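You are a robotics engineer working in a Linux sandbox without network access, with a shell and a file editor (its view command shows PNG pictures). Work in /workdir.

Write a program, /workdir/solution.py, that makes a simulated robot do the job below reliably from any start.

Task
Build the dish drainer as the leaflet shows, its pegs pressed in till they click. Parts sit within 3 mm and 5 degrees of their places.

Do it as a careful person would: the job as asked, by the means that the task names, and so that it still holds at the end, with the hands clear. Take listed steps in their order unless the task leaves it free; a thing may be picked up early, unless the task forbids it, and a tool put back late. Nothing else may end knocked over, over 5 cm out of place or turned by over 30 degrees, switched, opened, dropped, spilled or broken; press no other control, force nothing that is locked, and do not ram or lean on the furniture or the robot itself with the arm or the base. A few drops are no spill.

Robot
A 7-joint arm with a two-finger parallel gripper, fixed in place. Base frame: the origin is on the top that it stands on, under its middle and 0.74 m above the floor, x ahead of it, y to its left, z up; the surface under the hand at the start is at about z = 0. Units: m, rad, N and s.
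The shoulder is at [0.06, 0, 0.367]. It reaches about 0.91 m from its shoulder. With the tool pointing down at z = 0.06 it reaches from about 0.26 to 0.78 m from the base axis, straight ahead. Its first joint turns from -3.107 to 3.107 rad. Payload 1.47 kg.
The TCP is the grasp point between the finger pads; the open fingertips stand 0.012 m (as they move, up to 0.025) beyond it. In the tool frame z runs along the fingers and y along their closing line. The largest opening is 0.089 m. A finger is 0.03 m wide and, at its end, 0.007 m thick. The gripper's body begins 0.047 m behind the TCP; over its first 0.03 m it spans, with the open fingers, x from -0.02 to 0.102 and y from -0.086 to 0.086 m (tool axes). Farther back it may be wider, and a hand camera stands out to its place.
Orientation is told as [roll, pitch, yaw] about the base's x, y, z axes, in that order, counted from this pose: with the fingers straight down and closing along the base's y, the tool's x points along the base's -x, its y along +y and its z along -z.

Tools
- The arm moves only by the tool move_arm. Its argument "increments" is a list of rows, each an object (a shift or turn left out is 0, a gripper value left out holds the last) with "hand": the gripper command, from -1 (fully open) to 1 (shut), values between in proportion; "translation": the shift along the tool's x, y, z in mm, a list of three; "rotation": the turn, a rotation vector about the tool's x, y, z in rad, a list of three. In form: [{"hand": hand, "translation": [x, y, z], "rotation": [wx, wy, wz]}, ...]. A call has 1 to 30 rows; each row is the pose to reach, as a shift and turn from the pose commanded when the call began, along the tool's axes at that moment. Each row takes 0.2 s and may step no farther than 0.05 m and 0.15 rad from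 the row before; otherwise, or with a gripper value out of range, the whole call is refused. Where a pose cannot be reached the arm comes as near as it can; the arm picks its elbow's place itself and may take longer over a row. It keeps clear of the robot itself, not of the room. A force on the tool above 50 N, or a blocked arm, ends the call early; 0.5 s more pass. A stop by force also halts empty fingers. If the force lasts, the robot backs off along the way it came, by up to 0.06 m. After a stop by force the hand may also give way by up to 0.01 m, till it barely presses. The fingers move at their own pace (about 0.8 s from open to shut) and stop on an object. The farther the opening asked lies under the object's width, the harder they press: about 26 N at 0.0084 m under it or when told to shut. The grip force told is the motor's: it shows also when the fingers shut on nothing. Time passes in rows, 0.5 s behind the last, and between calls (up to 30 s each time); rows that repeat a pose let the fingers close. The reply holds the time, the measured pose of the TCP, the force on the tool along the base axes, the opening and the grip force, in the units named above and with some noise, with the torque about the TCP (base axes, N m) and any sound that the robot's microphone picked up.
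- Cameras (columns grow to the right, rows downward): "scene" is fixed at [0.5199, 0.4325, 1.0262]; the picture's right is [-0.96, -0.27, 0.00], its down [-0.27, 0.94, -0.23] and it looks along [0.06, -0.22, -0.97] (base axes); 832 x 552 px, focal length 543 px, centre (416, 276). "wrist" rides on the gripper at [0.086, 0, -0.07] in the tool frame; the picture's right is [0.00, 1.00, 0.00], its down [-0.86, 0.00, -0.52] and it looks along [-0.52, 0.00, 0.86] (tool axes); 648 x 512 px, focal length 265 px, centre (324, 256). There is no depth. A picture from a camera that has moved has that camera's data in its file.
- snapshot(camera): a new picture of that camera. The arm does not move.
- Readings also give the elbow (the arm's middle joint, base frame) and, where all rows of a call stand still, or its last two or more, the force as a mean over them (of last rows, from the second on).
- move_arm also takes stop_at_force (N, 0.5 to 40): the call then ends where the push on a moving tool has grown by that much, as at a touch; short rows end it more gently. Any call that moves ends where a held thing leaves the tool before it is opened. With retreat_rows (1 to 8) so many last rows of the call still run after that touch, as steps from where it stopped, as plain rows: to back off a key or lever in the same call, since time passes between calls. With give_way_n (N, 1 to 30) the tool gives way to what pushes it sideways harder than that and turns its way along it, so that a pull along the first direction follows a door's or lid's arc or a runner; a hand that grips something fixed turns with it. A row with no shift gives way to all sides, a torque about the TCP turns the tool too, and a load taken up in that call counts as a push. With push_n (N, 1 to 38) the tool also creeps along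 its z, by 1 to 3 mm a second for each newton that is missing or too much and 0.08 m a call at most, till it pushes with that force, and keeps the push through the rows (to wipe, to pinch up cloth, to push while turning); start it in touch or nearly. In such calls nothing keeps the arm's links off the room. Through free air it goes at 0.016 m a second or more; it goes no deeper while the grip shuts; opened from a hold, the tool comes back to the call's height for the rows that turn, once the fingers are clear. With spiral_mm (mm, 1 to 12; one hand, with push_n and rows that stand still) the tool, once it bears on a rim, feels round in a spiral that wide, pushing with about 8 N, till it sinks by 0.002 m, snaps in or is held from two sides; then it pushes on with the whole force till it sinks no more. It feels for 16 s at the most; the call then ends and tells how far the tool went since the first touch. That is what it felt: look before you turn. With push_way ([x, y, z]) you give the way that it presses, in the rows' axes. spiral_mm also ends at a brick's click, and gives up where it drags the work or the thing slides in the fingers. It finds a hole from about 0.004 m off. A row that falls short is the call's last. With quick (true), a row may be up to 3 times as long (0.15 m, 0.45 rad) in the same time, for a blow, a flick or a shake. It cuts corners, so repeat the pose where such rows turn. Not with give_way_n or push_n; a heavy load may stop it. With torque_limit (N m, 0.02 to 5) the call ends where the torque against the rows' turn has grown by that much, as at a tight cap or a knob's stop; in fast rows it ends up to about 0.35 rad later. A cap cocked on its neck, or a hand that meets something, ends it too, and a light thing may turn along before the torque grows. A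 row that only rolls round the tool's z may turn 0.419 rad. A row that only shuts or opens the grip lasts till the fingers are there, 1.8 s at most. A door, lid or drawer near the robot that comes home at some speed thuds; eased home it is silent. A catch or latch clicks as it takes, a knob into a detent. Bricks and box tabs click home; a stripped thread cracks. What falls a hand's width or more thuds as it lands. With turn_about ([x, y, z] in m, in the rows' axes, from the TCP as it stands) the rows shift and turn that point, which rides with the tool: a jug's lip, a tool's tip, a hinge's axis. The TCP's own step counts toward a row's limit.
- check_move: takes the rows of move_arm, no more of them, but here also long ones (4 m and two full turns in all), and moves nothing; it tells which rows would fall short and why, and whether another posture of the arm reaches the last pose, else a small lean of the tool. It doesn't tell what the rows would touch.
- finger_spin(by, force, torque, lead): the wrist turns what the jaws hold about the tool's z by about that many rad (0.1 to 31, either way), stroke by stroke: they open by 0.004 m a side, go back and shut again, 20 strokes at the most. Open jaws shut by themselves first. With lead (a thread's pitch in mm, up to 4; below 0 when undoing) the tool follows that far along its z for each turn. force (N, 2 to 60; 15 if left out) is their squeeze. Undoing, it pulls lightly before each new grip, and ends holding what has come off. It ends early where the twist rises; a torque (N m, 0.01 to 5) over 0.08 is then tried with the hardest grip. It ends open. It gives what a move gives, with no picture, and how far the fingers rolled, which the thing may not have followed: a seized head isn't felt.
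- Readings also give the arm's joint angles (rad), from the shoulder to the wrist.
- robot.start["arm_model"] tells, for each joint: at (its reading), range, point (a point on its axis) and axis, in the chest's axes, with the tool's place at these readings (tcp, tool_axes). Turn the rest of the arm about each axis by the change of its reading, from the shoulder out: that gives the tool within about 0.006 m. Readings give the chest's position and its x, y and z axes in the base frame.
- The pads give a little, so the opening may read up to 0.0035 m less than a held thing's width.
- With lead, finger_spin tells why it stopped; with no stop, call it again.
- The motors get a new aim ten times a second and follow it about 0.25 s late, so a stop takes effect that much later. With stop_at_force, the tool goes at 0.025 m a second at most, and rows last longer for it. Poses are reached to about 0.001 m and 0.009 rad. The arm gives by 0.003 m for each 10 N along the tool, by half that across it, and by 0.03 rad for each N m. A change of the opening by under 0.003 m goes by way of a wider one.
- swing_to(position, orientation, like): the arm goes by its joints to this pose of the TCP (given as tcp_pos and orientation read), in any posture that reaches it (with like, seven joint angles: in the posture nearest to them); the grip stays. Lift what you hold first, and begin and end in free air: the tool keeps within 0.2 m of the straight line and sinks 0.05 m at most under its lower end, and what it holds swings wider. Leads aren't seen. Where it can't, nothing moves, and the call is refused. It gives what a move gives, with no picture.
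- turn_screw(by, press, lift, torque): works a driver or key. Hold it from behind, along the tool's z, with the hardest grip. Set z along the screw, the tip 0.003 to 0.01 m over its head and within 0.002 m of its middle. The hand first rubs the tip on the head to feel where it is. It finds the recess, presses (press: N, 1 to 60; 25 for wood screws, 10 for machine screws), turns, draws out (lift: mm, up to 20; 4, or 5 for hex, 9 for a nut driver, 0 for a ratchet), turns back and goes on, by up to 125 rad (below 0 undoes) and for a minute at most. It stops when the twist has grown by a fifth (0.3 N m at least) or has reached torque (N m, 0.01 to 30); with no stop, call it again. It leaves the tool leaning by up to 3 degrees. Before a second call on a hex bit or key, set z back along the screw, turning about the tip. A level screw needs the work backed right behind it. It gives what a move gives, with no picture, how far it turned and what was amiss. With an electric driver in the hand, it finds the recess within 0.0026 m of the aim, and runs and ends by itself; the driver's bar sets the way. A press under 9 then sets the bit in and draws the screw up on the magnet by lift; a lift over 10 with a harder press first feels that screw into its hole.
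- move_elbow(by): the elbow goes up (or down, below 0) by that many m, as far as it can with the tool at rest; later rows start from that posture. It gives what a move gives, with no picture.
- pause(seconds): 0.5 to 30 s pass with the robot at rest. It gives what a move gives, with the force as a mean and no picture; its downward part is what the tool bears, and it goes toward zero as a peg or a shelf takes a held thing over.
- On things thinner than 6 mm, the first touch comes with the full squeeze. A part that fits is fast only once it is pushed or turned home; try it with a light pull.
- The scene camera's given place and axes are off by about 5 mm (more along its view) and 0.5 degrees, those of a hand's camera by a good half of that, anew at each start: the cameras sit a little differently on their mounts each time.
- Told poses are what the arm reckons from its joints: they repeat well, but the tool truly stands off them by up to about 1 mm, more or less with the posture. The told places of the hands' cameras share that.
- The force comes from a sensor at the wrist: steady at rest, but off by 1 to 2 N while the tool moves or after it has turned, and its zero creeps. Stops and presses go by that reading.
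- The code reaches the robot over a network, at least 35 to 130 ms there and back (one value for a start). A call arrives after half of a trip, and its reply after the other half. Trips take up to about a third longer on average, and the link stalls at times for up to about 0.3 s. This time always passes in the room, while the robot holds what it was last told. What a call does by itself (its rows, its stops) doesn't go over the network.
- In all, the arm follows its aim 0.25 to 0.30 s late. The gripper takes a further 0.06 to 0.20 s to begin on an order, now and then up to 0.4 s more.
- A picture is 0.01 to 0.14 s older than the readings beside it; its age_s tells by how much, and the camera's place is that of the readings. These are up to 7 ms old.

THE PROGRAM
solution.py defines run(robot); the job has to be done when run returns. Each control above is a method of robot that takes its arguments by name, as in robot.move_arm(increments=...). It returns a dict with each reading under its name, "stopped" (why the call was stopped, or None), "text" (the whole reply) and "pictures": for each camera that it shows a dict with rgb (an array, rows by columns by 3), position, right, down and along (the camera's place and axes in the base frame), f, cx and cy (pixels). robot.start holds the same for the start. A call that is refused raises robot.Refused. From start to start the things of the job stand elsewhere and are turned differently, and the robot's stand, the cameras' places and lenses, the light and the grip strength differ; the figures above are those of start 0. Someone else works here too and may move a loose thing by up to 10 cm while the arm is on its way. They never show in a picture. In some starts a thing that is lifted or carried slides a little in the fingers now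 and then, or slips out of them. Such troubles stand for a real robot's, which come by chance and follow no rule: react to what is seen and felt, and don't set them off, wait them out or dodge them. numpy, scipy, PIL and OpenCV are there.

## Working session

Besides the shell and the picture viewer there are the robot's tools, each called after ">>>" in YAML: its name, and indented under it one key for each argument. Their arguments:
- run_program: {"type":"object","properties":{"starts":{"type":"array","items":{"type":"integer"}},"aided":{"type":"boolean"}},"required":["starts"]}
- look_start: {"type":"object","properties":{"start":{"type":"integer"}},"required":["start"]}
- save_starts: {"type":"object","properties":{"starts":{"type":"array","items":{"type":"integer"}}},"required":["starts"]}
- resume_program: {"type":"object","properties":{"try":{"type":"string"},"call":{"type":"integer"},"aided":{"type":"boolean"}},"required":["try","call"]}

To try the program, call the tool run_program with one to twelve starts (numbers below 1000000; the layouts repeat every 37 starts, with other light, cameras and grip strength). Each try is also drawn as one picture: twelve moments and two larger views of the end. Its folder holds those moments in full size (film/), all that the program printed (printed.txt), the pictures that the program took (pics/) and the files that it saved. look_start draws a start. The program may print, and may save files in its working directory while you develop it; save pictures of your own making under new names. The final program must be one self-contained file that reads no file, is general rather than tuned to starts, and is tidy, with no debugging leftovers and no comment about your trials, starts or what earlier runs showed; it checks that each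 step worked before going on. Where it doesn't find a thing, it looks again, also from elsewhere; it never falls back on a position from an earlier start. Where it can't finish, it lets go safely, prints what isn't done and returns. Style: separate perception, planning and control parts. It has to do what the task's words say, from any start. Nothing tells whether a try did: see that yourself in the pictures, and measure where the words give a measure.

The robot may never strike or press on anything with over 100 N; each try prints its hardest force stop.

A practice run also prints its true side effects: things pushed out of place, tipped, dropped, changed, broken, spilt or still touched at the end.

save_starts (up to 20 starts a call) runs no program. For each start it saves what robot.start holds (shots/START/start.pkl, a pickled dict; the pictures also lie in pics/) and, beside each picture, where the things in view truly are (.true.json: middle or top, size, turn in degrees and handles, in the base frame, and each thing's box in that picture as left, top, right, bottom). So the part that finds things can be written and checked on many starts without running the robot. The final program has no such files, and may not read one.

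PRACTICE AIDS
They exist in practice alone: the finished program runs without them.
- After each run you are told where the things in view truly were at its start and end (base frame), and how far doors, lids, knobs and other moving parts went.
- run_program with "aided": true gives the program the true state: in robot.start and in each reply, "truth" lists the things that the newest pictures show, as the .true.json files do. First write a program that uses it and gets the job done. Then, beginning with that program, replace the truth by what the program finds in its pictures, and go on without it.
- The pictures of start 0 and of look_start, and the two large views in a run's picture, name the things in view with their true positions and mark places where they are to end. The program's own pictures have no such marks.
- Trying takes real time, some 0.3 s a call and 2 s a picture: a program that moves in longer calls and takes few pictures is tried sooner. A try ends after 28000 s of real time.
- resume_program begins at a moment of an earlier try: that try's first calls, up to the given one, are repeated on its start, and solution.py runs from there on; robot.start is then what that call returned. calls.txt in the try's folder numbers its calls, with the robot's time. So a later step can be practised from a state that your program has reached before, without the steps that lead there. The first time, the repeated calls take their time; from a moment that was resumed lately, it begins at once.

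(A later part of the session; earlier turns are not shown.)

```bash
cd /workdir; cat src/20_vision* src/25_search*
```

```text
# ======================================================================================
# Perception
# ======================================================================================

DIRECTIONS = 8


class View:
    """One picture of the wrist camera, with the maps that the searches and fits read."""

    def __init__(self, picture, tool, opening, mount):
        axes = np.column_stack([picture[key] for key in ("right", "down", "along")])
        self.told = frame(picture["position"], Rotation.from_matrix(axes).as_matrix())
        self.tool, self.mount = tool, mount
        self.f = float(picture["f"])
        self.centre = np.array([picture["cx"], picture["cy"]], float) - 0.5
        rgb = cv2.GaussianBlur(np.asarray(picture["rgb"], np.float32), (0, 0), 0.7)
        self.size = np.array(rgb.shape[1::-1])
        self.tensor = self._edge_tensor(rgb)
        self.free = self._beside_hand(opening)
        self._colours = self._colour_maps(rgb.reshape(-1, 3))

    @property
    def pose(self):
        return self.told @ self.mount.error

    def project(self, points):
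        """Pixels of points in the base frame, and the same points in the camera's frame."""
        local = apply(inverse(self.pose), points)
        return self.pixels(local), local

    def pixels(self, local):
        return local[..., :2] * (self.f / np.maximum(local[..., 2:], 0.005)) + self.centre

    def cells(self, pixels):
        """Flat indices of pixels into the maps; those outside land on the border, which isn't free."""
        u = np.clip(pixels[..., 0] + 0.5, 0, self.size[0] - 1).astype(np.int32)
        v = np.clip(pixels[..., 1] + 0.5, 0, self.size[1] - 1).astype(np.int32)
        return v * self.size[0] + u

    def colour(self, which, cells):
        """How much the cells look teal, wooden or white, from 0 to 1."""
        return self._colours[which, cells] / np.float32(255)

    def nearness(self, direction, cells):
        """How near the cells are to an edge that runs in one of several directions, from 0 to 1."""
        return self._nearness[direction, cells] / np.float32(255)

    @staticmethod
    def _edge_tensor(rgb):
        dx = cv2.Scharr(rgb, cv2.CV_32F, 1, 0) / 32
        dy = cv2.Scharr(rgb, cv2.CV_32F, 0, 1) / 32
        level = cv2.GaussianBlur(rgb.mean(axis=2), (0, 0), 4) + 25
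        return np.dstack([(dx * dx - dy * dy).mean(axis=2), 2 * (dx * dy).mean(axis=2), level])

    def _colour_maps(self, rgb):
        """The colours are judged with the camera's cast taken out."""
        some = rgb[self.free][::7]
        top = some.max(axis=1)
        greys = np.vstack([some[(np.ptp(some, axis=1) < 0.2 * top) & (top > 50) & (top < 245)], np.ones((50, 3))])
        red, green, blue = (rgb / np.median(greys / greys[:, 1:2], axis=0).astype(np.float32)).T
        teal = ramp((green - red) / (green + red + 20), 0.045, 0.13)
        wood = ramp((red - blue) / (red + blue + 20), 0.10, 0.19) * ramp(red - green, 0, 5)
        white = ramp(green / np.percentile(green, 97), 0.55, 0.75) * (1 - np.maximum(teal, wood))
        return (np.array([teal, wood, white]) * 255).astype(np.uint8)

    def _nearness(self):
        maps = []
        for angle in np.arange(DIRECTIONS) * 2 * math.pi / DIRECTIONS:
            across = -self.tensor[..., 0] * math.cos(angle) - self.tensor[..., 1] * math.sin(angle)
            aligned = ramp(across / (np.hypot(self.tensor[..., 0], self.tensor[..., 1]) + 1e-6), 0.6, 0.9)
            strength = edge_weight(np.sqrt(np.maximum(across, 0)) / self.tensor[..., 2]) * aligned
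            spread = cv2.GaussianBlur(cv2.dilate(strength, np.ones((3, 3), np.uint8)), (0, 0), 1.5)
            maps.append((spread.ravel() * 255).astype(np.uint8))
        return np.array(maps)

    def _beside_hand(self, opening):
        free = np.zeros(self.size[::-1], np.uint8)
        free[3:-3, 3:-3] = 1
        for part in finger_boxes(opening) + [box((-25, 25), (-57, 57), (-65, -44.5))]:
            pixels, _ = self.project(apply(self.tool, box_corners([part])))
            cv2.fillConvexPoly(free, cv2.convexHull(np.clip(pixels, -4000, 4000).astype(np.int32)), 0)
        return cv2.erode(free, np.ones((5, 5), np.uint8)).ravel().astype(bool)

    def edges_across(self, pixels, normals, reach, keep=3):
        """The strongest edges within reach along each normal: offsets in pixels, and weights."""
        steps = np.arange(-reach - 1, reach + 1.1, 0.5)
        where = (pixels[:, None] + steps[:, None] * normals[:, None]).astype(np.float32)
        tensor = cv2.remap(self.tensor, where[..., 0], where[..., 1], cv2.INTER_CUBIC, borderMode=cv2.BORDER_REPLICATE)
        nx, ny = normals[:, :1], normals[:, 1:]
        slope = np.sqrt(np.maximum(tensor[..., 0] * (nx * nx - ny * ny) + tensor[..., 1] * 2 * nx * ny, 0))
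        before, here, after = slope[:, :-2], slope[:, 1:-1], slope[:, 2:]
        peak = (here > before) & (here >= after) & self.free[self.cells(where[:, 1:-1])]
        weight = np.where(peak, edge_weight(here / tensor[:, 1:-1, 2]), 0)
        offset = steps[1:-1] + 0.25 * (after - before) / np.maximum(2 * here - before - after, 1e-6)
        best = np.argsort(-weight, axis=1)[:, :keep]
        weight = np.take_along_axis(weight, best, 1)
        return np.where(weight > 0, np.take_along_axis(offset, best, 1), 0), weight


def ramp(values, low, high):
    return np.clip((values - low) / (high - low), 0, 1)


def edge_weight(contrast):
    """From 0 for grain and texture to 1 for a clear edge."""
    return contrast ** 3 / (contrast ** 3 + 0.03 ** 3)


class Mount:
    """How the wrist camera truly sits, relative to its told place."""

    def __init__(self):
        self.error = np.eye(4)


def outline_samples(shape, eyes, rows=slice(None)):
    """Edge points of a shape as seen from eyes (in its own frame), and whether they face them."""
    edges = shape.edges[rows]
    points, along, face_a, face_b, radius = edges[:, 0:3], edges[:, 3:6], edges[:, 6:9], edges[:, 9:12], edges[:, 12:]
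    sight = eyes[..., None, :] - points
    facing = ((sight * face_a).sum(axis=-1) >= 0) | ((sight * face_b).sum(axis=-1) >= 0)
    if radius.any():
        points = points + radius * unit(np.cross(along, sight))
    return np.broadcast_to(points, sight.shape), along, facing


class Trace:
    """The edges of a body that show in a view, paired with the picture's edges near them."""

    def __init__(self, body, view, others, reach):
        self.body, self.view = body, view
        eye = view.pose[:3, 3]
        points, along, facing = outline_samples(body.shape, apply(inverse(body.pose), eye))
        world = apply(body.pose, points)
        pixels, local = view.project(world)
        step = view.project(apply(body.pose, points + along * MM))[0] - pixels
        length = np.linalg.norm(step, axis=1)
        shows = facing & view.free[view.cells(pixels)] & (local[:, 2] > 0.02) & (length * local[:, 2] > 0.15 * MM * view.f)
        index = np.flatnonzero(shows)
        for blocker, shrink in [(body, 0.8 * MM)] + [(other, -0.5 * MM) for other in others]:
            index = index[~blocker.hides(eye, world[index], shrink)]
        self.index, self.points, self.pixels = index, points[index], pixels[index]
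        self.normals = unit(step[index]) @ np.array([[0.0, 1.0], [-1.0, 0.0]])
        self.share = np.minimum(length[index] * EDGE_SPACING / 5, 1)
        self.offsets, self.weights = np.zeros((2, 0, 1))
        if len(index):
            self.offsets, self.weights = view.edges_across(self.pixels, self.normals, reach)

    def support(self, blur=0.9):
        """How much of the outline lies on edges of the picture, and how much of it shows."""
        on_edge = (self.weights * np.exp(-0.5 * (self.offsets / blur) ** 2)).max(axis=1)
        return on_edge @ self.share, self.share.sum()

    def equations(self, blur):
        """Misses in pixels, their weights and their slopes by a shift and turn of body and camera."""
        view, camera = self.view, self.view.pose
        world = apply(self.body.pose, self.points)
        pixels, local = view.project(world)
        misses = ((pixels - self.pixels) * self.normals).sum(axis=1)[:, None] - self.offsets
        belief = self.weights * np.exp(-0.5 * (misses / blur) ** 2)
        belief /= belief.sum(axis=1, keepdims=True) + 0.25
        weight = belief.sum(axis=1)
        miss = (belief * misses).sum(axis=1) / np.maximum(weight, 1e-12)
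        depth = local[:, 2:]
        slope = np.hstack([self.normals, -(self.normals * local[:, :2] / depth).sum(axis=1, keepdims=True)]) * view.f / depth
        push = slope @ camera[:3, :3].T
        by_body = np.hstack([push, np.cross(world - self.body.middle, push)])
        return miss, weight * self.share, by_body, -np.hstack([slope, np.cross(local, slope)])


def freedom(shift, swing, axes=np.eye(3)):
    """How far a body may be from its guess: spreads in mm along and in degrees about the axes."""
    basis = np.zeros((6, 6))
    basis[:3, :3] = axes * np.multiply(shift, MM)
    basis[3:, 3:] = axes * np.multiply(swing, DEG)
    return basis


def fit(body, views, others, leeway, reach=6, mount=None):
    """Moves the body (and the camera's mount, if given) till its edges lie on those of the views."""
    basis = np.zeros((12, 12))
    basis[:6, :6] = leeway
    if mount:
        basis[6:, 6:] = freedom(3, 0.35)
    guess, pivot, state = body.pose, body.middle, np.zeros(12)
    seat = mount.error if mount else None
    blurs = [0.8, 0.8]
    while blurs[0] < reach / 2.5:
        blurs.insert(0, blurs[0] * 1.7)
    for blur in blurs:
        traces = [Trace(body, view, others, math.ceil(2.5 * blur)) for view in views]
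        for _ in range(4):
            normal, right = np.eye(12), -state
            for trace in traces:
                miss, weight, by_body, by_camera = trace.equations(blur)
                slopes = np.hstack([by_body, by_camera]) @ basis
                weighted = slopes.T * (weight / (1 + blur ** 2))
                normal, right = normal + weighted @ slopes, right - weighted @ miss
            state = state + np.linalg.solve(normal, right)
            change = basis @ state
            body.pose = shifted(turned(guess, turn(change[3:6]), pivot), change[:3])
            if mount:
                mount.error = seat @ frame(change[6:9], turn(change[9:]))


def edge_support(body, views, others):
    """The share of the body's visible outline that lies on edges of the pictures."""
    found, shown = np.sum([Trace(body, view, others, 3).support() for view in views], axis=0)
    return found / (shown + 5)


def colour_support(body, views, others):
    """The share of the body's visible spots that have the colour they should."""
    spots, found, shown = apply(body.pose, body.shape.spots), 0, 0
    for view in views:
        cells = view.cells(view.project(spots)[0])
        shows = view.free[cells]
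        for other in others:
            shows = shows & ~other.hides(view.pose[:3, 3], spots, 0)
        found, shown = found + view.colour(body.shape.colours, cells) @ shows, shown + shows.sum()
    return (found + 0.7) / (shown + 1)


def likeness(body, views, others):
    return edge_support(body, views, others) * colour_support(body, views, others)


class Guesses:
    """Many poses of one shape, scored together against pictures."""

    def __init__(self, shape, places, rotations):
        self.shape, self.places, self.rotations = shape, places, rotations

    def take(self, index):
        return Guesses(self.shape, self.places[index], self.rotations[index])

    def best(self, scores, count):
        return self.take(np.argsort(-scores)[:count])

    def body(self, i):
        return Body(self.shape, frame(self.places[i] - self.rotations[i] @ self.shape.spots[0], self.rotations[i]))

    def _seen_from(self, view, points):
        """Batches of the guesses that lie in a view: indices, rotations and origins in its frame."""
        pixels, places = view.project(self.places)
        inside = (np.abs(pixels - view.centre) < view.size * 0.56).all(axis=1) & (places[:, 2] < 0.55)
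        batch = 40000 // points
        inside = np.flatnonzero(inside)
        for index in (inside[i:i + batch] for i in range(0, len(inside), batch)):
            rotations = view.pose[:3, :3].T @ self.rotations[index]
            yield index, rotations.transpose(0, 2, 1), places[index] - rotations @ self.shape.spots[0]

    def colour_scores(self, views):
        found, shown = np.zeros((2, len(self.places)))
        for view in views:
            for index, back, origins in self._seen_from(view, len(self.shape.spots)):
                cells = view.cells(view.pixels(self.shape.spots @ back + origins[:, None]))
                found[index] += (view.colour(self.shape.colours, cells) * view.free[cells]).sum(axis=1)
                shown[index] += view.free[cells].sum(axis=1)
        return found / (shown + 0.1 * len(self.shape.spots))

    def edge_scores(self, views, samples):
        rows = np.linspace(0, len(self.shape.edges) - 1, min(samples, len(self.shape.edges))).astype(int)
        found, shown = np.zeros((2, len(self.places)))
        for view in views:
            for index, back, origins in self._seen_from(view, len(rows)):
                points, along, facing = outline_samples(self.shape, -(back @ origins[..., None])[..., 0], rows)
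                local, along = points @ back + origins[:, None], along @ back
                run = along[..., :2] * local[..., 2:] - local[..., :2] * along[..., 2:]
                way = np.rint(np.arctan2(run[..., 1], run[..., 0]) * DIRECTIONS / math.pi).astype(int) % DIRECTIONS
                cells = view.cells(view.pixels(local))
                shows = facing & view.free[cells]
                found[index] += (view.nearness(way, cells) * shows).sum(axis=1)
                shown[index] += shows.sum(axis=1)
        return found / (shown + 0.25 * len(rows))

    def scores(self, views, samples):
        return self.colour_scores(views) * self.edge_scores(views, samples)

    def leaders(self, scores, count, spacing=12 * MM):
        """The best guesses that differ clearly from each other."""
        chosen, left = [], np.argsort(-scores)
        spots = self.places[:, None] + (self.shape.spots - self.shape.spots[0]) @ self.rotations.transpose(0, 2, 1)
        while len(left) and len(chosen) < count:
            chosen.append(left[0])
            apart = np.linalg.norm(spots[left, :, None] - spots[left[0]], axis=3).min(axis=2).max(axis=1)
            left = left[apart > spacing]
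        return self.take(np.array(chosen, int))

    def varied(self, tries, scale, random):
        """Each guess, followed by small random changes of it."""
        many = self.take(np.repeat(np.arange(len(self.places)), tries))
        changes = random.normal(size=(len(many.places), 6)) * scale
        changes[::tries] = 0
        return Guesses(self.shape, many.places + changes[:, :3] * 2.5 * MM, turn(changes[:, 3:] * 4 * DEG) @ many.rotations)

    def polished(self, views, random, rounds=(1.0, 0.7, 0.4), tries=60):
        """Each guess moved to the best of many small random changes, several times over."""
        now = self
        for scale in rounds if len(self.places) else ():
            many = now.varied(tries, scale, random)
            now = many.take(many.scores(views, 60).reshape(-1, tries).argmax(axis=1) + np.arange(len(now.places)) * tries)
        return now


def coloured_places(points, colour, views, known):
    """The points that have a colour in the pictures and that no known body accounts for."""
    for body in known:
        near = np.flatnonzero(np.linalg.norm(points - body.middle, axis=1) < 0.2)
        points = np.delete(points, near[body.distance(points[near]) < 1.5 * MM], axis=0)
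    right, wrong = np.zeros((2, len(points)))
    for view in views:
        cells = view.cells(view.project(points)[0])
        right += view.colour(colour, cells) * view.free[cells]
        wrong += (1 - view.colour(colour, cells)) * view.free[cells]
    keep = np.flatnonzero((right > 0.7) & (right > 0.4 * wrong))
    points, right, wrong = points[keep], *np.zeros((2, len(keep)))
    for view in views:
        cells = view.cells(view.project(points)[0])
        shows = view.free[cells]
        for body in known:
            index = np.flatnonzero(shows)
            shows[index] = ~body.hides(view.pose[:3, 3], points[index], 0)
        right += view.colour(colour, cells) * shows
        wrong += (1 - view.colour(colour, cells)) * shows
    return points[(right > 0.7) & (right > 2.5 * wrong)]


def near_edges(points, views):
    """The points that show near clear edges, as those inside a thing do and those of a bare top don't."""
    near, shown = np.zeros((2, len(points)))
    for view in views:
        contrast = np.sqrt(np.hypot(view.tensor[..., 0], view.tensor[..., 1])) / view.tensor[..., 2]
        busy = cv2.dilate(ramp(contrast, 0.05, 0.09), np.ones((17, 17), np.uint8)).ravel()
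        cells = view.cells(view.project(points)[0])
        near, shown = near + busy[cells] * view.free[cells], shown + view.free[cells]
    return points[near > 0.75 * shown]


def work_area(spacing):
    """A level grid over all that lies within the arm's reach."""
    grid = np.mgrid[0.1:0.97:spacing, -0.6:0.6:spacing, 0:1].reshape(3, -1).T
    return grid[np.linalg.norm(grid, axis=1) < 0.97]


def resting_guesses(shape, rest, level, views, known):
    """Poses of a shape that lies on a level in one of its steady ways."""
    height = level - ((shape.skin - shape.spots[0]) @ rest[2]).min()
    places = work_area(10 * MM if shape is BASE else 4 * MM) + height * Z
    places = coloured_places(places, shape.colours[0], views, known)
    if shape.colours[0] == WOOD:
        places = near_edges(places, views)
    span = 360 if shape.symmetry == 1 or rest[2, 2] ** 2 < 0.5 else 180 if shape.symmetry == 2 else 1
    rotations = turn(np.outer(np.arange(0, span, 5) * DEG, Z)) @ rest
    return Guesses(shape, np.repeat(places, len(rotations), axis=0), np.tile(rotations, (len(places), 1, 1)))


def strewn_guesses(shape, level, views, known, random):
    """Poses of a shape that may lean on anything: random ones, bred over several rounds."""
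    places = np.concatenate([coloured_places(work_area(6 * MM) + (level + height) * Z, shape.colours[0], views, known)
                             for height in np.arange(3, 125, 7) * MM])
    if shape.colours[0] == WOOD:
        places = near_edges(places, views)
    count = min(120000, 1000 * len(places))
    if not count:
        return Guesses(shape, places, np.zeros((0, 3, 3)))
    rests = np.array(shape.rests)[random.integers(len(shape.rests), size=count)]
    tilts = random.normal(size=(count, 3)) * random.choice([10, 25, 70], size=(count, 1)) * DEG
    rotations = turn(np.outer(random.uniform(0, 2 * math.pi, count), Z)) @ turn(tilts) @ rests
    guesses = Guesses(shape, places[random.integers(len(places), size=count)], rotations)
    guesses = guesses.best(guesses.colour_scores(views), 12000)
    for scale, keep in ((2.5, 1500), (1.8, 600), (1.2, 200)):
        guesses = guesses.best(guesses.scores(views, 40), keep).varied(12000 // keep, scale, random)
    return guesses


def shortlist(guesses, views, count):
    """Narrows many guesses down to a few, with ever more thorough scores."""
    colour = guesses.colour_scores(views)
    guesses = guesses.best(colour, min(40000, (colour > 0.55).sum()))
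    guesses = guesses.best(guesses.scores(views, 24), 5000)
    scores = guesses.scores(views, 100)
    return guesses.leaders(scores, count)
```

```bash
cd /workdir; cat src/28_scene*
```

```text
def refit(body, views, others, leeway, random):
    """Fits a body that may be some way off its guess, and tells how well it then matches."""
    changes = random.normal(size=(600, 6)) @ leeway.T * 1.5
    rotations = turn(changes[:, 3:]) @ body.pose[:3, :3]
    places = body.middle + changes[:, :3] + rotations @ (body.shape.spots[0] - body.shape.middle)
    guesses = Guesses(body.shape, places, rotations)
    guesses = guesses.leaders(guesses.scores(views, 120), 3, 4 * MM)
    trials = [Body(body.shape, body.pose)] + [guesses.body(i) for i in range(len(guesses.places))]
    scores = []
    for trial in trials:
        fit(trial, views, others, leeway, 5)
        scores.append(likeness(trial, views, others))
    best = int(np.argmax(scores + np.eye(len(trials))[0] * 0.05))
    body.pose = trials[best].pose
    return scores[best]


def refit_held(part, view, others, random):
    """Fits a part in the hand. It may have slid down between the pads, and turned about their line."""
    axes = view.tool[:3, :3]
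    downward = unit(axes[:, 1] * axes[2, 1] - Z)
    if part.shape is FIN and abs(part.pose[:3, 0] @ axes[:, 1]) > 0.9:
        part.pose = shifted(part.pose, slide_seen_edge_on(part, view, downward) * downward)
        return fit(part, [view], others, freedom((0.7, 0.6, 0.5), (1.5, 0.5, 0.5), axes))
    for widening in (1, 2.5):
        trials = [Body(part.shape, shifted(part.pose, slide * MM * downward)) for slide in (0, 6, 12, 18)]
        scores = [refit(trial, [view], others, freedom((2, 0.6, 3), (0.8, 4, 0.8), axes) * widening, random) for trial in trials]
        if max(scores) > Scene.LIKELY:
            best = np.argmax(scores - np.array([np.linalg.norm(trial.middle - part.middle) for trial in trials]) / 0.4)
            part.pose = nearest_twin(part.shape, trials[best].pose, part.pose)
            break


def slide_seen_edge_on(fin, view, downward):
    """How far a fin has slid: its rim shows between the fingers, out to where the teal ends or an edge cuts it."""
    slides = np.arange(22, -6, -0.5) * MM
    rim = apply(fin.pose, FIN.edges[:, :3] * [0, 1, 1])
    pixels = view.project(rim + slides[:, None, None] * downward)[0]
    ends = pixels[np.arange(len(slides)), pixels[..., 1].argmax(axis=1)]
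    cells = view.cells(ends[:, None] + np.array([[-1, 0], [0, 0], [1, 0]]))
    teal, tensor = view.colour(TEAL, cells).mean(axis=1), view.tensor.reshape(-1, 3)[cells].mean(axis=1)
    on_rim = np.convolve(teal, np.ones(7) / 7)[:len(teal)] > 0.6
    over = np.flatnonzero(on_rim & (teal < 0.4) | (-tensor[:, 0] > (0.1 * tensor[:, 2]) ** 2))
    return slides[over[0]] - 1 * MM if len(over) else 0.0


def flipped(body, axis):
    """The body turned half round one of its own axes."""
    return Body(body.shape, body.pose @ turned(np.eye(4), turn(axis * math.pi), body.shape.middle))


def lookalikes(body):
    """Poses that share most of their edges with this one."""
    def moved(original, *shifts):
        return [Body(body.shape, original.pose @ frame(shift * MM)) for shift in shifts]

    if body.shape is FIN:
        return (moved(body, -20 * Y, -9 * Y, 9 * Y, 20 * Y, -5 * X, 5 * X) + [flipped(body, X), flipped(body, Y)]
                + moved(flipped(body, Z), -20 * Y, -9 * Y, 0 * Y, 9 * Y, 20 * Y))
    if body.shape is RAIL:
        rolls = [(90, 14), (180, 14), (270, 14), (180, 6)]
        return moved(body, -34 * X, 34 * X) + [Body(RAIL, body.pose @ turned(np.eye(4), turn(X * roll * DEG), Z * height * MM))
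                                               for roll, height in rolls]
    return [flipped(body, X)] if body.shape is POT else []


def near_misses(body):
    """Poses that differ from this one only at the ends: a fin the wrong way round, a rail off by a slot."""
    return [flipped(body, Z)] if body.shape is FIN else lookalikes(body)[:2] if body.shape is RAIL else []


class Scene:
    """All that the robot knows of the work place."""

    PLAIN, CLEAR, SURE, LIKELY = 0.66, 0.58, 0.5, 0.36
    LOOSE = freedom(3, 4)

    def __init__(self):
        self.mount = Mount()
        self.random = np.random.default_rng(0)
        self.base = None
        self.parts, self.holders = [], []

    @property
    def level(self):
        """The height of the board under the base."""
        return self.base.pose[2, 3] - BASE_THICKNESS * MM

    @property
    def table(self):
        return self.level - BOARD_THICKNESS

    def over_board(self, place):
        return BOARD_SPAN[0] < apply(inverse(self.base.pose), place)[1] < BOARD_SPAN[1]

    def others(self, body=None):
        return [other for other in [self.base, *self.parts, *self.holders] if other is not body]

    def obstacles(self, body=None):
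        return np.concatenate([other.skin() for other in self.others(body)])

    def seat_pose(self, seat):
        return self.base.pose @ seat.pose

    def sits_in(self, part, seat, shift=2.6 * MM, angle=4.2 * DEG):
        """No part can sink below its seat, so what a fit tells of that counts only half."""
        off, tilt = misfit(part, self.seat_pose(seat))
        off[2] = max(off[2], off[2] / 2)
        return part.shape is seat.shape and np.linalg.norm(off) < shift and tilt < angle

    def open_seats(self, shape):
        return [seat for seat in SEATS if seat.shape is shape and not any(self.sits_in(p, seat) for p in self.parts)]

    def loose_parts(self, shape):
        return [part for part in self.parts if part.shape is shape and not any(self.sits_in(part, s) for s in SEATS)]

    def missing(self, shape):
        return STEPS[shape] - sum(part.shape is shape for part in self.parts)

    def stopovers(self, shape):
        """Where a part can be left to be gripped anew, best first. On top of the comb, a finger gets under a fin."""
        slots = [inverse(self.base.pose) @ holder.pose for holder in self.holders if holder.shape is COMB and shape is FIN]
        slots.sort(key=lambda slot: np.linalg.norm(slot[:2, 3]))
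        return [on_comb(slot, tilt * DEG, face) for slot in slots[1:3][::-1] for tilt in (0, 9, 16) for face in (-1, 1)] + STOPOVERS[shape]

    def search_base(self, views):
        """The base, wherever it stands in the views, or None."""
        guesses = shortlist(resting_guesses(BASE, np.eye(3), BOARD_THICKNESS, views, []), views, 6)
        bodies = [guesses.body(i) for i in range(len(guesses.places))]
        for body in bodies:
            fit(body, views, [], freedom((10, 10, 5), (0, 0, 5)), 12)
        bodies += [Body(BASE, body.pose @ frame(rotation=turn(Z * math.pi))) for body in bodies]
        scores = [likeness(body, views, []) for body in bodies]
        return bodies[int(np.argmax(scores))] if scores and max(scores) > (self.LIKELY if self.parts else self.SURE) else None

    def calibrate(self, views):
        """Fits the base and the camera's mount together, to views from several sides."""
        for reach in (14, 3):
            fit(self.base, views, self.others(self.base), freedom((5, 5, 5), (0, 0, 2)), reach, self.mount)
        return likeness(self.base, views, self.others(self.base)) > self.SURE

    def follow_board(self, views, held=None):
        """Finds the base in fresh views. Its board is loose, and all that stands on it goes along.

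        The base is judged by its edges alone, as the arm's shadow may lie on it.
        """
        def refitted(pose, leeway):
            base, change = Body(BASE, pose), pose @ inverse(self.base.pose)
            others = [body if body is held else Body(body.shape, change @ body.pose) for body in self.others(self.base)]
            refit(base, views, others, leeway, self.random)
            return edge_support(base, views, others), base.pose

        near, far = freedom((1.5, 1.5, 0.5), (0, 0, 0.25)), freedom((7, 7, 0.5), (0, 0, 1))
        options = [refitted(self.base.pose, near)]
        if options[0][0] < self.SURE:
            starts = [shifted(self.base.pose, np.array([x, y, 0]) * MM) for x in (0, -22, 22, -44, 44) for y in (0, -22, 22)]
            starts += [base.pose for base in [self.search_base(views)] if base and np.linalg.norm(base.middle - self.base.middle) < 0.13]
            options += [refitted(refitted(pose, far)[1], near) for pose in starts]
        score, pose = max(options, key=lambda option: option[0] + 0.15 * (option is options[0]))
        if score < self.LIKELY:
            return False
        change = pose @ inverse(self.base.pose)
        for body in self.others(held):
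            body.pose = squared_up(change @ body.pose)
        return True

    def recheck(self, views, least):
        """Refits the known parts to fresh views; takes out those that match less well than that, and returns them."""
        doubtful = []
        for part in list(self.parts):
            fit(part, views, self.others(part), self.LOOSE, 4)
            if self.settle(part, views, near_misses) < least:
                self.parts.remove(part)
                doubtful.append(part)
        return doubtful

    def confirm(self, part, views, leeway):
        """Refits a part to close views; tells whether it shows about where it is thought to be."""
        known, before = self.others(part), part.pose
        score = refit(part, views, known, leeway, self.random)
        part.pose = nearest_twin(part.shape, part.pose, before)
        if np.linalg.norm(misfit(part, before)[0]) > 5 * MM:
            return False
        return score > max([self.LIKELY] + [likeness(rival, views, known) - 0.03 for rival in near_misses(part)])

    def is_sunk(self, body):
        """Whether a pose is impossible, as it reaches well into the base or the table."""
        skin = body.skin()
        in_slab = box_distance(BASE.boxes[:1], apply(inverse(self.base.pose), skin)) < -5 * MM
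        return (in_slab | (skin[:, 2] < self.table - 6 * MM)).mean() > 0.02

    def settle(self, part, views, rivals):
        """Moves a part on to rival poses while they match better, favouring those that stand upright; tells its match."""
        known = self.others(part)
        for _ in range(4):
            trials = rivals(part)
            for trial in trials:
                fit(trial, views, known, self.LOOSE, 4)
            trials = [part] + [trial for trial in trials if not self.is_sunk(trial)]
            scores = [likeness(trial, views, known) for trial in trials]
            best = np.argmax([score + 0.06 * trial.pose[2, 2] + 0.02 * (trial is part) for score, trial in zip(scores, trials)])
            part.pose, score = trials[best].pose, scores[best]
            if best == 0:
                break
        if 1 * DEG < angle_between(part.pose[:3, 2], Z) < 25 * DEG:
            top = apply(part.pose, Z * part.shape.bounds[0, 1, 2])
            upright = Body(part.shape, turned(part.pose, turn_between(part.pose[:3, 2], Z), top))
            fit(upright, views, known, freedom(3, (0.2, 0.2, 2)), 4)
            if likeness(upright, views, known) > score - 0.04:
                part.pose = upright.pose
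        return score

    def _adopt(self, bodies, views, least=SURE):
        """Takes the best matches among the bodies as parts, those in front before those they hide."""
        found = []
        while bodies and self.missing(bodies[0].shape):
            known = self.others()
            for body in bodies:
                if not found or np.linalg.norm(body.middle - found[-1].middle) < 0.06:
                    fit(body, views, known, self.LOOSE, 5)
            bodies = [body for body in bodies if not self.is_sunk(body) and not any(map(body.overlaps, self.parts))]
            scores = [likeness(body, views, known) for body in bodies]
            if not bodies or max(scores) < least:
                break
            found.append(bodies.pop(int(np.argmax(scores))))
            self.parts.append(found[-1])
        for part in found:
            self.settle(part, views, lookalikes)

    def _candidates(self, guesses, views):
        guesses = shortlist(guesses, views, self.missing(guesses.shape) * 2 + 4).polished(views, self.random)
        return [guesses.body(i) for i in range(len(guesses.places))]

    def _resting(self, shape, rests, levels, views):
        return [body for level, rest in itertools.product(levels, rests)
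                for body in self._candidates(resting_guesses(shape, rest, level, views, self.others()), views)]

    def find_parts(self, views, doubtful=(), least=SURE):
        """Searches for missing parts: in their seats and upright on the board first, then however they may lie,
        and last of all where they were."""
        shapes = (PEG, POT, FIN, RAIL)
        for shape in filter(self.missing, shapes):
            self._adopt([Body(shape, self.seat_pose(seat)) for seat in self.open_seats(shape)], views)
        for shape in filter(self.missing, shapes):
            self._adopt(self._resting(shape, [np.eye(3)], [self.level], views), views)
        for shape in filter(self.missing, shapes):
            bodies = self._resting(shape, shape.rests, (self.level, self.table, self.base.pose[2, 3]), views)
            for bar in (self.PLAIN, self.CLEAR, least):
                self._adopt(bodies, views, bar)
                if self.missing(shape) and bar > least:
                    bodies += self._candidates(strewn_guesses(shape, self.table, views, self.others(), self.random), views)
        for part in doubtful:
            self._adopt([part], views, self.LIKELY)

    def note_holders(self):
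        """Fins and pegs that stand upright on the board stand in holders, which stay when they go."""
        for part in self.parts:
            if part.shape in HOLDERS and part.pose[2, 2] > 0.98 and part.skin()[:, 2].min() < self.level + 5 * MM:
                if not any(np.linalg.norm(holder.pose[:3, 3] - part.pose[:3, 3]) < 12 * MM for holder in self.holders):
                    self.holders.append(Body(HOLDERS[part.shape], part.pose))
```

```bash
cd /workdir; cat src/40_plan*
```

```text
# ======================================================================================
# Planning
# ======================================================================================


def tool_pose(position, yaw, lean=0 * Z):
    """The tool turned about the vertical by yaw, then leaned by a level rotation vector."""
    return frame(position, turn(lean) @ turn(Z * yaw) @ FINGERS_DOWN)


def backed_off(pose, distance):
    return shifted(pose, -distance * pose[:3, 2])


class Kinematics:
    """The arm's joints, to tell which tool poses it reaches at ease with its elbow up."""

    ELBOW_RANGE = (0.62, 3.0)
    LIMIT_MARGIN = 0.25

    def __init__(self, start):
        model, chest = start["arm_model"], frame(start["chest position"], np.array(start["chest axes"]).T)
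        self.at = np.array(model["at"])
        self.low, self.high = np.array(model["range"]).T + np.array([[1], [-1]]) * self.LIMIT_MARGIN
        self.low[3], self.high[3] = self.ELBOW_RANGE
        self.points = apply(chest, model["point"])
        self.axes = unit(np.array(model["axis"]) @ chest[:3, :3].T)
        self.tool = chest @ frame(model["tcp"], Rotation.from_matrix(np.array(model["tool_axes"]).T).as_matrix())
        self.shoulder = self.points[1]

    def forward(self, joints):
        rotation, origin = np.tile(np.eye(3), (len(joints), 1, 1)), np.zeros((len(joints), 3))
        points, axes = [], []
        for point, axis, angles in zip(self.points, self.axes, (joints - self.at).T):
            points.append(rotation @ point + origin)
            axes.append(rotation @ axis)
            rotation = rotation @ turn(np.outer(angles, axis))
            origin = points[-1] - rotation @ point
        return rotation @ self.tool[:3, 3] + origin, rotation @ self.tool[:3, :3], np.stack(points, 1), np.stack(axes, 1)

    def heading(self, position):
        return math.atan2(position[1] - self.shoulder[1], position[0] - self.shoulder[0])

    def yaw_and_lean(self, pose):
        """Splits a tool pose's rotation; the yaw runs over the last joint's range without a jump."""
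        lean, heading = turn_between(-Z, pose[:3, 2]), self.heading(pose[:3, 3])
        level = lean.T @ pose[:3, :3] @ FINGERS_DOWN
        return heading + (math.atan2(level[1, 0], level[0, 0]) - heading) % (2 * math.pi), rotvec_of(lean)

    def solve(self, poses, like=None):
        """Joint angles for tool poses, with the elbow up or like given ones, and whether each is reached."""
        poses = np.array(poses)
        headings = np.array([self.heading(pose[:3, 3]) for pose in poses])
        joints = np.tile([0, 0.3, 0, 1.9, 0, 0.9, math.pi], (len(poses), 1))
        joints[:, 0] = headings
        joints[:, 6] += headings - [self.yaw_and_lean(pose)[0] for pose in poses]
        if like is not None:
            joints[:] = like
        for _ in range(30):
            place, rotation, points, axes = self.forward(joints)
            error = np.hstack([poses[:, :3, 3] - place, 0.3 * rotvec_of(poses[:, :3, :3] @ rotation.transpose(0, 2, 1))])
            reached = np.linalg.norm(error, axis=1) < 0.7 * MM
            if reached.all():
                break
            slopes = np.concatenate([np.cross(axes, place[:, None] - points), 0.3 * axes], axis=2)
            eager = slopes * np.array([1, 1, 0.3, 1, 1, 1, 1])[:, None]
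            change = (eager @ np.linalg.solve(slopes.transpose(0, 2, 1) @ eager + 1e-4 * np.eye(6), error[..., None]))[..., 0]
            change /= np.maximum(1, np.abs(change).max(axis=1, keepdims=True) / 0.4)
            joints = np.clip(joints + change, self.low, self.high)
        return joints, reached

    def swing(self, start, like, end):
        """The tool's poses while the joints go evenly from those at start to those at end."""
        joints = np.linspace(self.solve([start], like)[0][0], self.solve([end])[0][0], 40)
        return [frame(*pose) for pose in zip(*self.forward(joints)[:2])]

    def between(self, start, end, step, angle):
        """Poses from start (left out) to end, no farther apart than a step and an angle."""
        (yaw_a, lean_a), (yaw_b, lean_b) = self.yaw_and_lean(start), self.yaw_and_lean(end)
        shift = end[:3, 3] - start[:3, 3]
        swing = abs(yaw_b - yaw_a) + np.linalg.norm(lean_b - lean_a)
        count = max(1, math.ceil(max(np.linalg.norm(shift) / step, swing / angle)))
        return [tool_pose(start[:3, 3] + s * shift, yaw_a + s * (yaw_b - yaw_a), lean_a + s * (lean_b - lean_a))
                for s in np.arange(1, count + 1) / count]

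    def along(self, corners):
        return [pose for a, b in zip(corners, corners[1:]) for pose in self.between(a, b, 0.012, 0.045)]

    def within_reach(self, pose):
        """The pose, moved level towards or away from the shoulder if the arm needs that."""
        outward = unit((pose[:3, 3] - self.shoulder) * [1, 1, 0])
        options = [shifted(pose, outward * 0.01 * k) for k in sorted(range(-15, 16), key=abs)]
        return options[int(np.argmax(self.solve(options)[1]))]


class Grasp:
    """A way to hold a part: the tool's pose in the part's frame, once the pads have squared it up.

    depth is how far the fingertips pass into the part's outline; cant is the angle by which the
    pads may be askew as they close, where the arm can't reach the square pose; room and release
    are the gaps beside the pads before and after; a grasp that skims needs the fingertips right
    down on what the part lies on.
    """

    def __init__(self, tip, approach, closing, width, depth, cost, cant=0.0, room=8 * MM, release=6 * MM, skims=False):
        axes = np.column_stack([np.cross(closing, approach), closing, approach])
        self.hold = frame(tip - approach * fingertip_reach(width), axes)
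        self.entry = turned(self.hold, turn(axes[:, 0] * cant), tip - approach * depth) @ frame(Y * depth * math.tan(cant) / 2)
        self.width, self.depth, self.cost, self.cant, self.skims = width, depth, cost, cant, skims
        self.first_touch = width * math.cos(cant) + depth * math.sin(abs(cant))
        self.opening = min(FULL_OPENING, width / math.cos(cant) + depth * math.tan(abs(cant)) + 2 * room)
        self.release = min(FULL_OPENING, width + 2 * release)


def signed(*values):
    return sorted({sign * value for value in values for sign in (-1, 1)})


def rail_grasps():
    """Grasps across a rail's width from above or below, and shallow ones across its height."""
    for x, pitch, depth, cant, room, side in itertools.product(
            signed(0, 17, 34, 51), signed(0, 15, 30), (22, 16, 11), signed(0, 7, 13, 19), (8, 4), (-1, 1)):
        approach = turn(Y * pitch * DEG) @ -Z
        tip = np.array([x, 0, 28 - depth + 12 * abs(approach[0])]) * MM
        cost = abs(x) / 40 + (22 - depth) / 8 + abs(cant) / 8 + (8 - room) / 5
        yield Grasp(tip, approach, side * Y, 22 * MM, depth * MM, cost, cant * DEG, room * MM)
    for x, cant, room, side in itertools.product(signed(0, 17, 51), signed(0, 7, 13), (8, 4), (-1, 1)):
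        cost, options = 3 + abs(x) / 20 + abs(cant) / 5 + (8 - room) / 5, (cant * DEG, room * MM, 2 * MM)
        yield Grasp(np.array([x, 0, 10]) * MM, Z, side * Y, 22 * MM, 10 * MM, cost, *options)
        for way, depth in itertools.product((-1, 1), (9, 7)):
            yield Grasp(np.array([x, way * (depth - 11), 14]) * MM, way * Y, side * Z, 28 * MM, depth * MM, cost - depth / 5, *options)


def fin_grasps():
    """Grasps on a fin's faces from all round its rim, and on its edges for when it lies flat."""
    rim = FIN.skin[FIN.skin[:, 0] > 0]
    cants = signed(0, 4, 8, 12, 16, 20, 23, 26, 29, 32, 36, 42, 48, 54, 58, 62)
    for y, pitch, cant, side in itertools.product(signed(0, 15, 30), signed(0, 25, 45, 65), cants, (-1, 1)):
        approach, middle = turn(X * pitch * DEG) @ -Z, np.array([0, y, 35]) * MM
        ahead = (rim - middle) @ approach
        edge = ahead[np.abs((rim - middle) @ np.cross(X, approach)) < 4 * MM].min()
        for depth in (30, 24, 15) if abs(cant) < 5 else (24, 15):
            cost = abs(y) / 12 + (30 - depth) / 6 + abs(cant) / 5 + max(0, abs(cant) - 45) / 3
            yield Grasp(middle + approach * (edge + depth * MM), approach, side * X, 6 * MM, depth * MM, cost, cant * DEG, 5.5 * MM)
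    for y, pitch, way, below, side in itertools.product(signed(0, 14), signed(0, 15, 30), (-1, 1), (-1.3, 4), (-1, 1)):
        approach = turn(Z * pitch * DEG) @ (way * X)
        across = np.cross(Z, approach) * np.sign(np.cross(Z, approach)[0] * way)
        corner = np.array([way * (3 + below), y, 30.75]) * MM
        tip = corner - 16 * MM * across if pitch else corner
        depth = (6 + below) * MM / math.cos(pitch * DEG)
        yield Grasp(tip, approach, side * Z, 77.5 * MM, depth, 2 + abs(y) / 20 + abs(pitch) / 10 - below / 8, skims=below < 0)


def round_grasps(width, holds, room, pitches=(0, 12, 22, 32, 45, 60, 75)):
    """Grasps across a round part: each hold is a height on its axis, an overshoot and a cost."""
    for (height, overshoot, cost), pitch, spin, side in itertools.product(holds, pitches, range(0, 360, 15), (-1, 1)):
        if pitch or side > 0:
            closing = turn(Z * spin * DEG) @ Y
            approach = turn(closing * pitch * DEG) @ -Z
            tip = Z * height * MM + approach * overshoot * MM
            yield Grasp(tip, approach, side * closing, width, (overshoot + 22) * MM, cost, room=room, skims=overshoot < 6)


def peg_grasps():
    """Grasps on a peg's cap, and across its shaft to get it out of a tight spot where it lies."""
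    yield from round_grasps(15.6 * MM, [(82, 22, 0), (82, 12, 0.7)], 8 * MM)
    for hold, pitches in (((72, 2.5, 1.4), (60, 75)), ((69, -2, 2), (45, 60)), ((68, -7, 2.5), (45,))):
        yield from round_grasps(15.6 * MM, [hold], 7 * MM, pitches)
    yield from round_grasps(14 * MM, [(height, 4.5, 3) for height in (8, 20, 32, 44, 56)], 3.5 * MM, (90,))
    yield from round_grasps(15.6 * MM, [(height, 4.5, 3) for height in (70, 84, 96)], 3.5 * MM, (90,))


GRASPS = {RAIL: list(rail_grasps()), FIN: list(fin_grasps()), PEG: list(peg_grasps()),
          POT: list(round_grasps(58 * MM, [(74, 22, 0), (82, 18, 0.4), (58, 18, 0.6), (58, 10, 1.2)], 12 * MM))}


def gap(boxes, pose, points, far=0.03):
    """The least distance of the points from boxes at a pose, up to far."""
    local = apply(inverse(pose), points)
    local = local[((local > boxes[:, 0].min(axis=0) - far) & (local < boxes[:, 1].max(axis=0) + far)).all(axis=1)]
    return min(far, box_distance(boxes, local).min()) if len(local) else far


@functools.lru_cache(maxsize=200)
def hand_shape(opening):
    """The boxes of the fingers, those of the rest of the hand, and the corners of them all."""
    fingers, body = np.array(finger_boxes(opening)), np.array(HOUSING + WRIST)
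    return fingers, body, box_corners([*fingers, *body])


def hand_gap(pose, opening, points, far):
    fingers, body, _ = hand_shape(opening)
    return min(gap(fingers, pose, points, far), gap(body, pose, points, far + 2 * MM) - 2 * MM)


def hand_bottom(pose, opening):
    return (hand_shape(opening)[2] @ pose[2, :3]).min() + pose[2, 3]


def lean_cost(upward):
    """What it costs to lean the tool, from the upward part of its z."""
    return (math.acos(np.clip(-upward, -1, 1)) / (22 * DEG)) ** 1.5


def tipping_path(fin, grasp, tool):
    """Tool poses that bring the lower pad to a lying fin's near edge and swing that up round the far one."""
    square = fin.pose @ grasp.hold
    upward, inward = tool[:3, 1] * np.sign(tool[2, 1]), square[:3, 2]
    normal = square[:3, 1] * np.sign(square[:3, 1] @ upward)
    edge = apply(square, Z * (fingertip_reach(grasp.width) - grasp.depth)) - normal * grasp.width / 2
    length = ((fin.skin() - edge) @ inward).max() - 8 * MM
    touch = upward * ((edge - tool[:3, 3]) @ upward + grasp.opening / 2)
    shifts = [touch + length * (inward * (1 - math.cos(a)) + normal * math.sin(a)) for a in np.arange(0, abs(grasp.cant), 3 * DEG)]
    off_middle = (edge + length * inward - tool[:3, 3]) @ upward
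    return [shifted(tool, shift) for shift in shifts if shift @ upward < off_middle + 3 * MM and normal[2] > 0.3]


class Plan:
    """A part, the grasp to take it with, and the seat and turn in which to leave it."""

    def __init__(self, part, grasp, seat, goal):
        self.part, self.grasp, self.seat, self.goal = part, grasp, seat, goal


class Drag:
    """A part, and the tool's poses while the shut fingertips press on it and draw it along."""

    def __init__(self, part, poses):
        self.part, self.poses = part, poses


class Planner:
    """Chooses grasps and paths that the arm reaches and that touch nothing."""

    HOVER = 18 * MM
    TRAVEL_GAP = 14 * MM
    CARRY_GAP = 25 * MM
    WORK_GAP = 2 * MM
    LEAST_DOWNWARD = 0.2

    def __init__(self, kinematics, scene):
        self.kinematics, self.scene = kinematics, scene
        self.shunned = []

    def strain(self, pose):
        """What a tool pose costs: for its lean, for the last joint's turn from its middle, and for
        reaching behind the board, where the leaflet leans."""
        spin = abs(self.kinematics.yaw_and_lean(pose)[0] - self.kinematics.heading(pose[:3, 3]) - math.pi)
        corners = apply(inverse(self.scene.base.pose) @ pose, hand_shape(FULL_OPENING / 2)[2])
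        behind = max(0, (-0.135 - 0.7 * corners[:, 2] - corners[:, 1]).max())
        return lean_cost(pose[2, 2]) + 0.1 * spin + 2 * max(0, spin - 2.2) + behind / 0.008

    def workable(self, options, points, floor, own=None, batch=40):
        """Of (cost, tool pose, grasp, opening) options, yields the clear and reachable ones, cheapest first."""
        options = [(cost, pose, grasp, opening) for cost, pose, grasp, opening in options
                   if min(hand_bottom(pose, grasp.width), hand_bottom(pose, opening)) > floor + 0.8 * MM]
        options.sort(key=lambda option: option[0])
        for first in range(0, len(options), batch):
            clear = []
            for cost, pose, grasp, opening in options[first:first + batch]:
                hover = backed_off(pose, grasp.depth + self.HOVER)
                room = hand_gap(pose, opening, points, 0.012)
                if room > self.WORK_GAP and hand_gap(hover, opening, points, 0.012) > self.WORK_GAP \
                        and (own is None or gap(np.array(HOUSING), pose, own, 0.01) > 6 * MM):
                    clear.append((cost + (0.012 - room) / 0.008, pose, grasp, [pose, hover, shifted(pose, 0.035 * Z)]))
            if clear:
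                reached = self.kinematics.solve([pose for option in clear for pose in option[3]])[1].reshape(-1, 3).all(axis=1)
                yield from (option[:3] for option in sorted(itertools.compress(clear, reached), key=lambda option: option[0]))

    def near(self, place, part):
        points = self.scene.obstacles(part)
        return points[np.linalg.norm(points - place, axis=1) < 0.38]

    def takings(self, part, grasps):
        """Of (cost, grasp) pairs, yields the workable ways to take a part.

        Pads that are far askew may push the part away, so they aren't used at the rim of the arm's reach.
        """
        most_askew = 40 * DEG if np.linalg.norm(part.middle[:2]) > 0.85 else math.pi
        options = []
        for cost, grasp in grasps:
            tool = part.pose @ grasp.entry
            if -tool[2, 2] > self.LEAST_DOWNWARD and abs(grasp.cant) < most_askew:
                shun = sum(1.5 for other in self.shunned if np.abs(other - tool).max() < 0.02)
                options.append((cost + self.strain(tool) + shun, tool, grasp, grasp.opening))
        floor = min(self.scene.level, part.skin()[:, 2].min())
        return self.workable(options, self.near(part.middle, part), floor, part.skin())

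    def can_take(self, plan):
        return any(self.takings(plan.part, [(0, plan.grasp)]))

    def pick_and_place(self, part, seat):
        """The cheapest plan to take a part to a seat with one grasp, or None."""
        if part.shape.symmetry == ROUND:
            axis = part.pose[:3, 2]
            facing = turn(Z * math.atan2(axis[1], axis[0])) if axis[2] < 0.998 else np.eye(3)
            part.pose = nearest_twin(part.shape, part.pose, frame(rotation=turn_between(Z, axis) @ facing))
        spins = range(0, 360, 360 // part.shape.symmetry if part.shape.symmetry != ROUND else 15)
        goals = np.array([self.scene.seat_pose(seat) @ frame(rotation=turn(Z * spin * DEG)) for spin in spins])
        upward = {grasp: (goals[:, 2, :3] @ grasp.hold[:3, 2]).min() for grasp in GRASPS[part.shape]}
        grasps = [(grasp.cost + lean_cost(up), grasp) for grasp, up in upward.items() if -up > self.LEAST_DOWNWARD]
        there, found = self.near(goals[0, :3, 3], part), []
        for cost, _, grasp in itertools.islice(self.takings(part, grasps), 150):
            if found and (len(found) > 5 or cost > min(option[0] for option in found)):
                break
            options = [(self.strain(tool), tool, grasp, grasp.release) for tool in goals @ grasp.hold
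                       if -tool[2, 2] > self.LEAST_DOWNWARD]
            for more, tool, _ in itertools.islice(self.workable(options, there, self.scene.level - 1 * MM), 1):
                found.append((cost + more - lean_cost(upward[grasp]), Plan(part, grasp, seat, tool @ inverse(grasp.hold))))
        return min(found, key=lambda option: option[0])[1] if found else None

    def is_free(self, pose, part):
        """Whether no other loose part lies where this one is to go."""
        placed = Body(part.shape, pose)
        loose = [other for shape in STEPS for other in self.scene.loose_parts(shape) if other is not part]
        return all(placed.distance(other.skin()).min() > 1 * MM for other in loose)

    def place_to_put_back(self, part, grasp, hold, origin):
        """Where a held part came from, or else an empty holder that the hand gets to; None if there is none."""
        for pose in [origin] + [holder.pose for holder in self.scene.holders if holder.shape is HOLDERS.get(part.shape)]:
            options = [(0, pose @ hold, grasp, grasp.release)]
            if self.is_free(pose, part) and any(self.workable(options, self.near(pose[:3, 3], part), self.scene.table)):
                return pose
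        return None

    def way_to_open_ground(self, part, spacing=10 * MM):
        """The shortest chain of level shifts that slides a part to where there is room round it and it is in easy reach."""
        points, raised = self.near(part.middle, part), shifted(part.pose, 5 * MM * Z)
        points = points[points[:, 2] > part.skin()[:, 2].min() + 4 * MM]
        tightest = min(4 * MM, max(0.5 * MM, gap(part.shape.boxes, raised, points) - 3 * MM))
        queue, seen = [(0, [(0, 0)])], set()
        while queue and queue[0][0] < 30:
            length, way = heapq.heappop(queue)
            if way[-1] in seen:
                continue
            seen.add(way[-1])
            shifts = np.column_stack([way, np.zeros(len(way))]) * spacing
            room = gap(part.shape.boxes, shifted(raised, shifts[-1]), points)
            place = part.middle + shifts[-1]
            if room > 26 * MM and 0.3 < np.linalg.norm(place[:2]) < 0.75 and self.scene.over_board(place):
                return shifts
            for x, y in itertools.product((-1, 0, 1), repeat=2) if room > tightest else ():
                heapq.heappush(queue, (length + math.hypot(x, y), way + [(way[-1][0] + x, way[-1][1] + y)]))
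        return []

    def way_along_axis(self, peg):
        """A lying peg would roll if drawn sideways, so it goes lengthwise, whichever way less stands round it."""
        points, level = self.near(peg.middle, peg), unit(peg.pose[:3, 2] * [1, 1, 0])
        points = points[points[:, 2] > peg.middle[2] - 3 * MM]
        ways = [np.outer(np.arange(5) * 10 * MM * sign, level) for sign in (-1, 1)]
        ways = [way for way in ways if self.scene.over_board(peg.middle + way[-1])]
        return min(ways, key=lambda way: (Body(PEG, shifted(peg.pose, way[-1])).distance(points) < 8 * MM).sum(), default=[])

    def drag(self, part):
        """A way to draw a rail, or a lying fin or peg, a stretch towards open ground by pressing on its top, or None."""
        shifts = []
        if part.shape is RAIL or part.shape is FIN and abs(part.pose[2, 0]) > 0.75:
            shifts = self.way_to_open_ground(part)[:8]
        elif part.shape is PEG and abs(part.pose[2, 2]) < 0.3:
            shifts = self.way_along_axis(part)
        if len(shifts) < 2:
            return None
        skin, points, options = part.skin(), self.near(part.middle, part), []
        outward = unit((part.middle - self.kinematics.shoulder) * [1, 1, 0])
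        offsets = {RAIL: [], FIN: [-0.02 * outward], PEG: [step * part.pose[:3, 2] for step in signed(0.015, 0.03)]}[part.shape]
        for offset, yaw, lean in itertools.product([0 * Z] + offsets, range(90, 271, 30), range(-10, 61, 10)):
            spot = part.middle + offset
            spot[2] = skin[np.linalg.norm((skin - spot)[:, :2], axis=1) < 12 * MM, 2].max()
            tool = backed_off(tool_pose(spot, yaw * DEG, np.cross(outward, Z) * lean * DEG), fingertip_reach(0))
            tool = shifted(tool, (spot[2] - hand_bottom(tool, 0)) * Z)
            options.append((self.strain(tool) + np.linalg.norm(offset) / 0.02, [shifted(tool, shift) for shift in shifts]))
        for _, poses in sorted(options, key=lambda option: option[0]):
            hovers = [shifted(pose, 0.03 * Z) for pose in (poses[0], poses[-1])]
            if all(hand_gap(pose, 0, points, 0.01) > self.WORK_GAP for pose in poses) and self.kinematics.solve(poses + hovers)[1].all():
                return Drag(part, poses)
        return None

    def next_plan(self, shape):
        """Takes the handiest loose part to the open seat farthest from it, or else to a stopover, or else drags it."""
        scene = self.scene
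        parts = sorted(scene.loose_parts(shape), key=lambda part: np.linalg.norm(part.middle - scene.base.middle))
        for part in parts:
            seats = sorted(scene.open_seats(shape), key=lambda seat: -np.linalg.norm(scene.seat_pose(seat)[:3, 3] - part.middle))
            seats += itertools.takewhile(lambda stop: not scene.sits_in(part, stop, 12 * MM, 12 * DEG), scene.stopovers(shape))
            for tried, seat in enumerate(seat for seat in seats if self.is_free(scene.seat_pose(seat), part)):
                if tried == 1 and not any(self.takings(part, [(grasp.cost, grasp) for grasp in GRASPS[shape]])):
                    break
                plan = self.pick_and_place(part, seat)
                if plan:
                    return plan
        for plan in filter(None, map(self.drag, parts)):
            return plan
        raise Trouble(f"no loose {shape.name} can be taken" if parts else f"a {shape.name} can't be found")

    @staticmethod
    def _clearance_test(room, wanted, *ends):
        """Tells whether there is room enough at a pose; near the given ends of a path, no more is asked than there is at them."""
        ends = [(pose[:3, 3], room(pose) - 1.5 * MM) for pose in ends]
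        return lambda pose: room(pose) > min([wanted] + [at_end + wanted * np.linalg.norm((pose[:3, 3] - end)[:2]) / 0.09
                                                         for end, at_end in ends])

    def swing_route(self, start, joints, goal, opening):
        """The lowest two poses over start and goal between which the empty hand can swing by the joints."""
        kinematics, points = self.kinematics, self.scene.obstacles()
        clear = self._clearance_test(lambda pose: min(hand_gap(pose, opening, points, 0.02), hand_bottom(pose, opening) - self.scene.level),
                                     self.TRAVEL_GAP, start, goal)
        for height in np.arange(max(start[2, 3], goal[2, 3]), 0.42, 0.012):
            first, last = (kinematics.within_reach(shifted(pose, (height - pose[2, 3]) * Z)) for pose in (start, goal))
            if all(map(clear, kinematics.along([start, first]) + kinematics.along([last, goal]))):
                path = kinematics.swing(first, joints, last)
                if all(map(clear, path)) and kinematics.solve(path[::3] + [last])[1].all():
                    return first, last
        raise Trouble("no clear path for the hand")

    def carry_route(self, start, goal, opening, part, hold):
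        """Poses from over start to over goal. They keep the part low, yet with room for it to slide down in the
        fingers wherever the arm can rise that far."""
        points, grip = self.scene.obstacles(part), inverse(hold)

        def room(pose):
            lowest = min(apply(pose @ grip, part.shape.skin)[:, 2].min(), hand_bottom(pose, opening))
            return min(hand_gap(pose, opening, points, 0.03), gap(part.shape.boxes, pose @ grip, points), lowest - self.scene.level)

        midway = tool_pose((*self.scene.base.middle[:2], goal[2, 3]), math.pi)
        demands = [(self.CARRY_GAP,), (self.CARRY_GAP, start, goal), (self.TRAVEL_GAP, start, goal)]
        for corners, demand in itertools.product(([start, goal], [start, midway, goal]), demands):
            clear = self._clearance_test(room, *demand)
            track = [start] + self.kinematics.along(corners)
            needs = np.array([next((lift for lift in np.arange(0, 0.3, 0.004) if clear(shifted(pose, lift * Z))), 0.3) for pose in track])
            apart = np.abs(np.arange(len(track))[:, None] - np.arange(len(track)))
            lifts = (needs - 0.008 * np.maximum(apart - 1, 0)).max(axis=1)
            poses = [shifted(pose, lift * Z) for pose, lift in zip(track, lifts)]
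            if self.kinematics.solve(poses[1:])[1].all():
                return poses[:-1:2] + poses[-1:]
        raise Trouble(f"no clear path for the {part.shape.name}")
```

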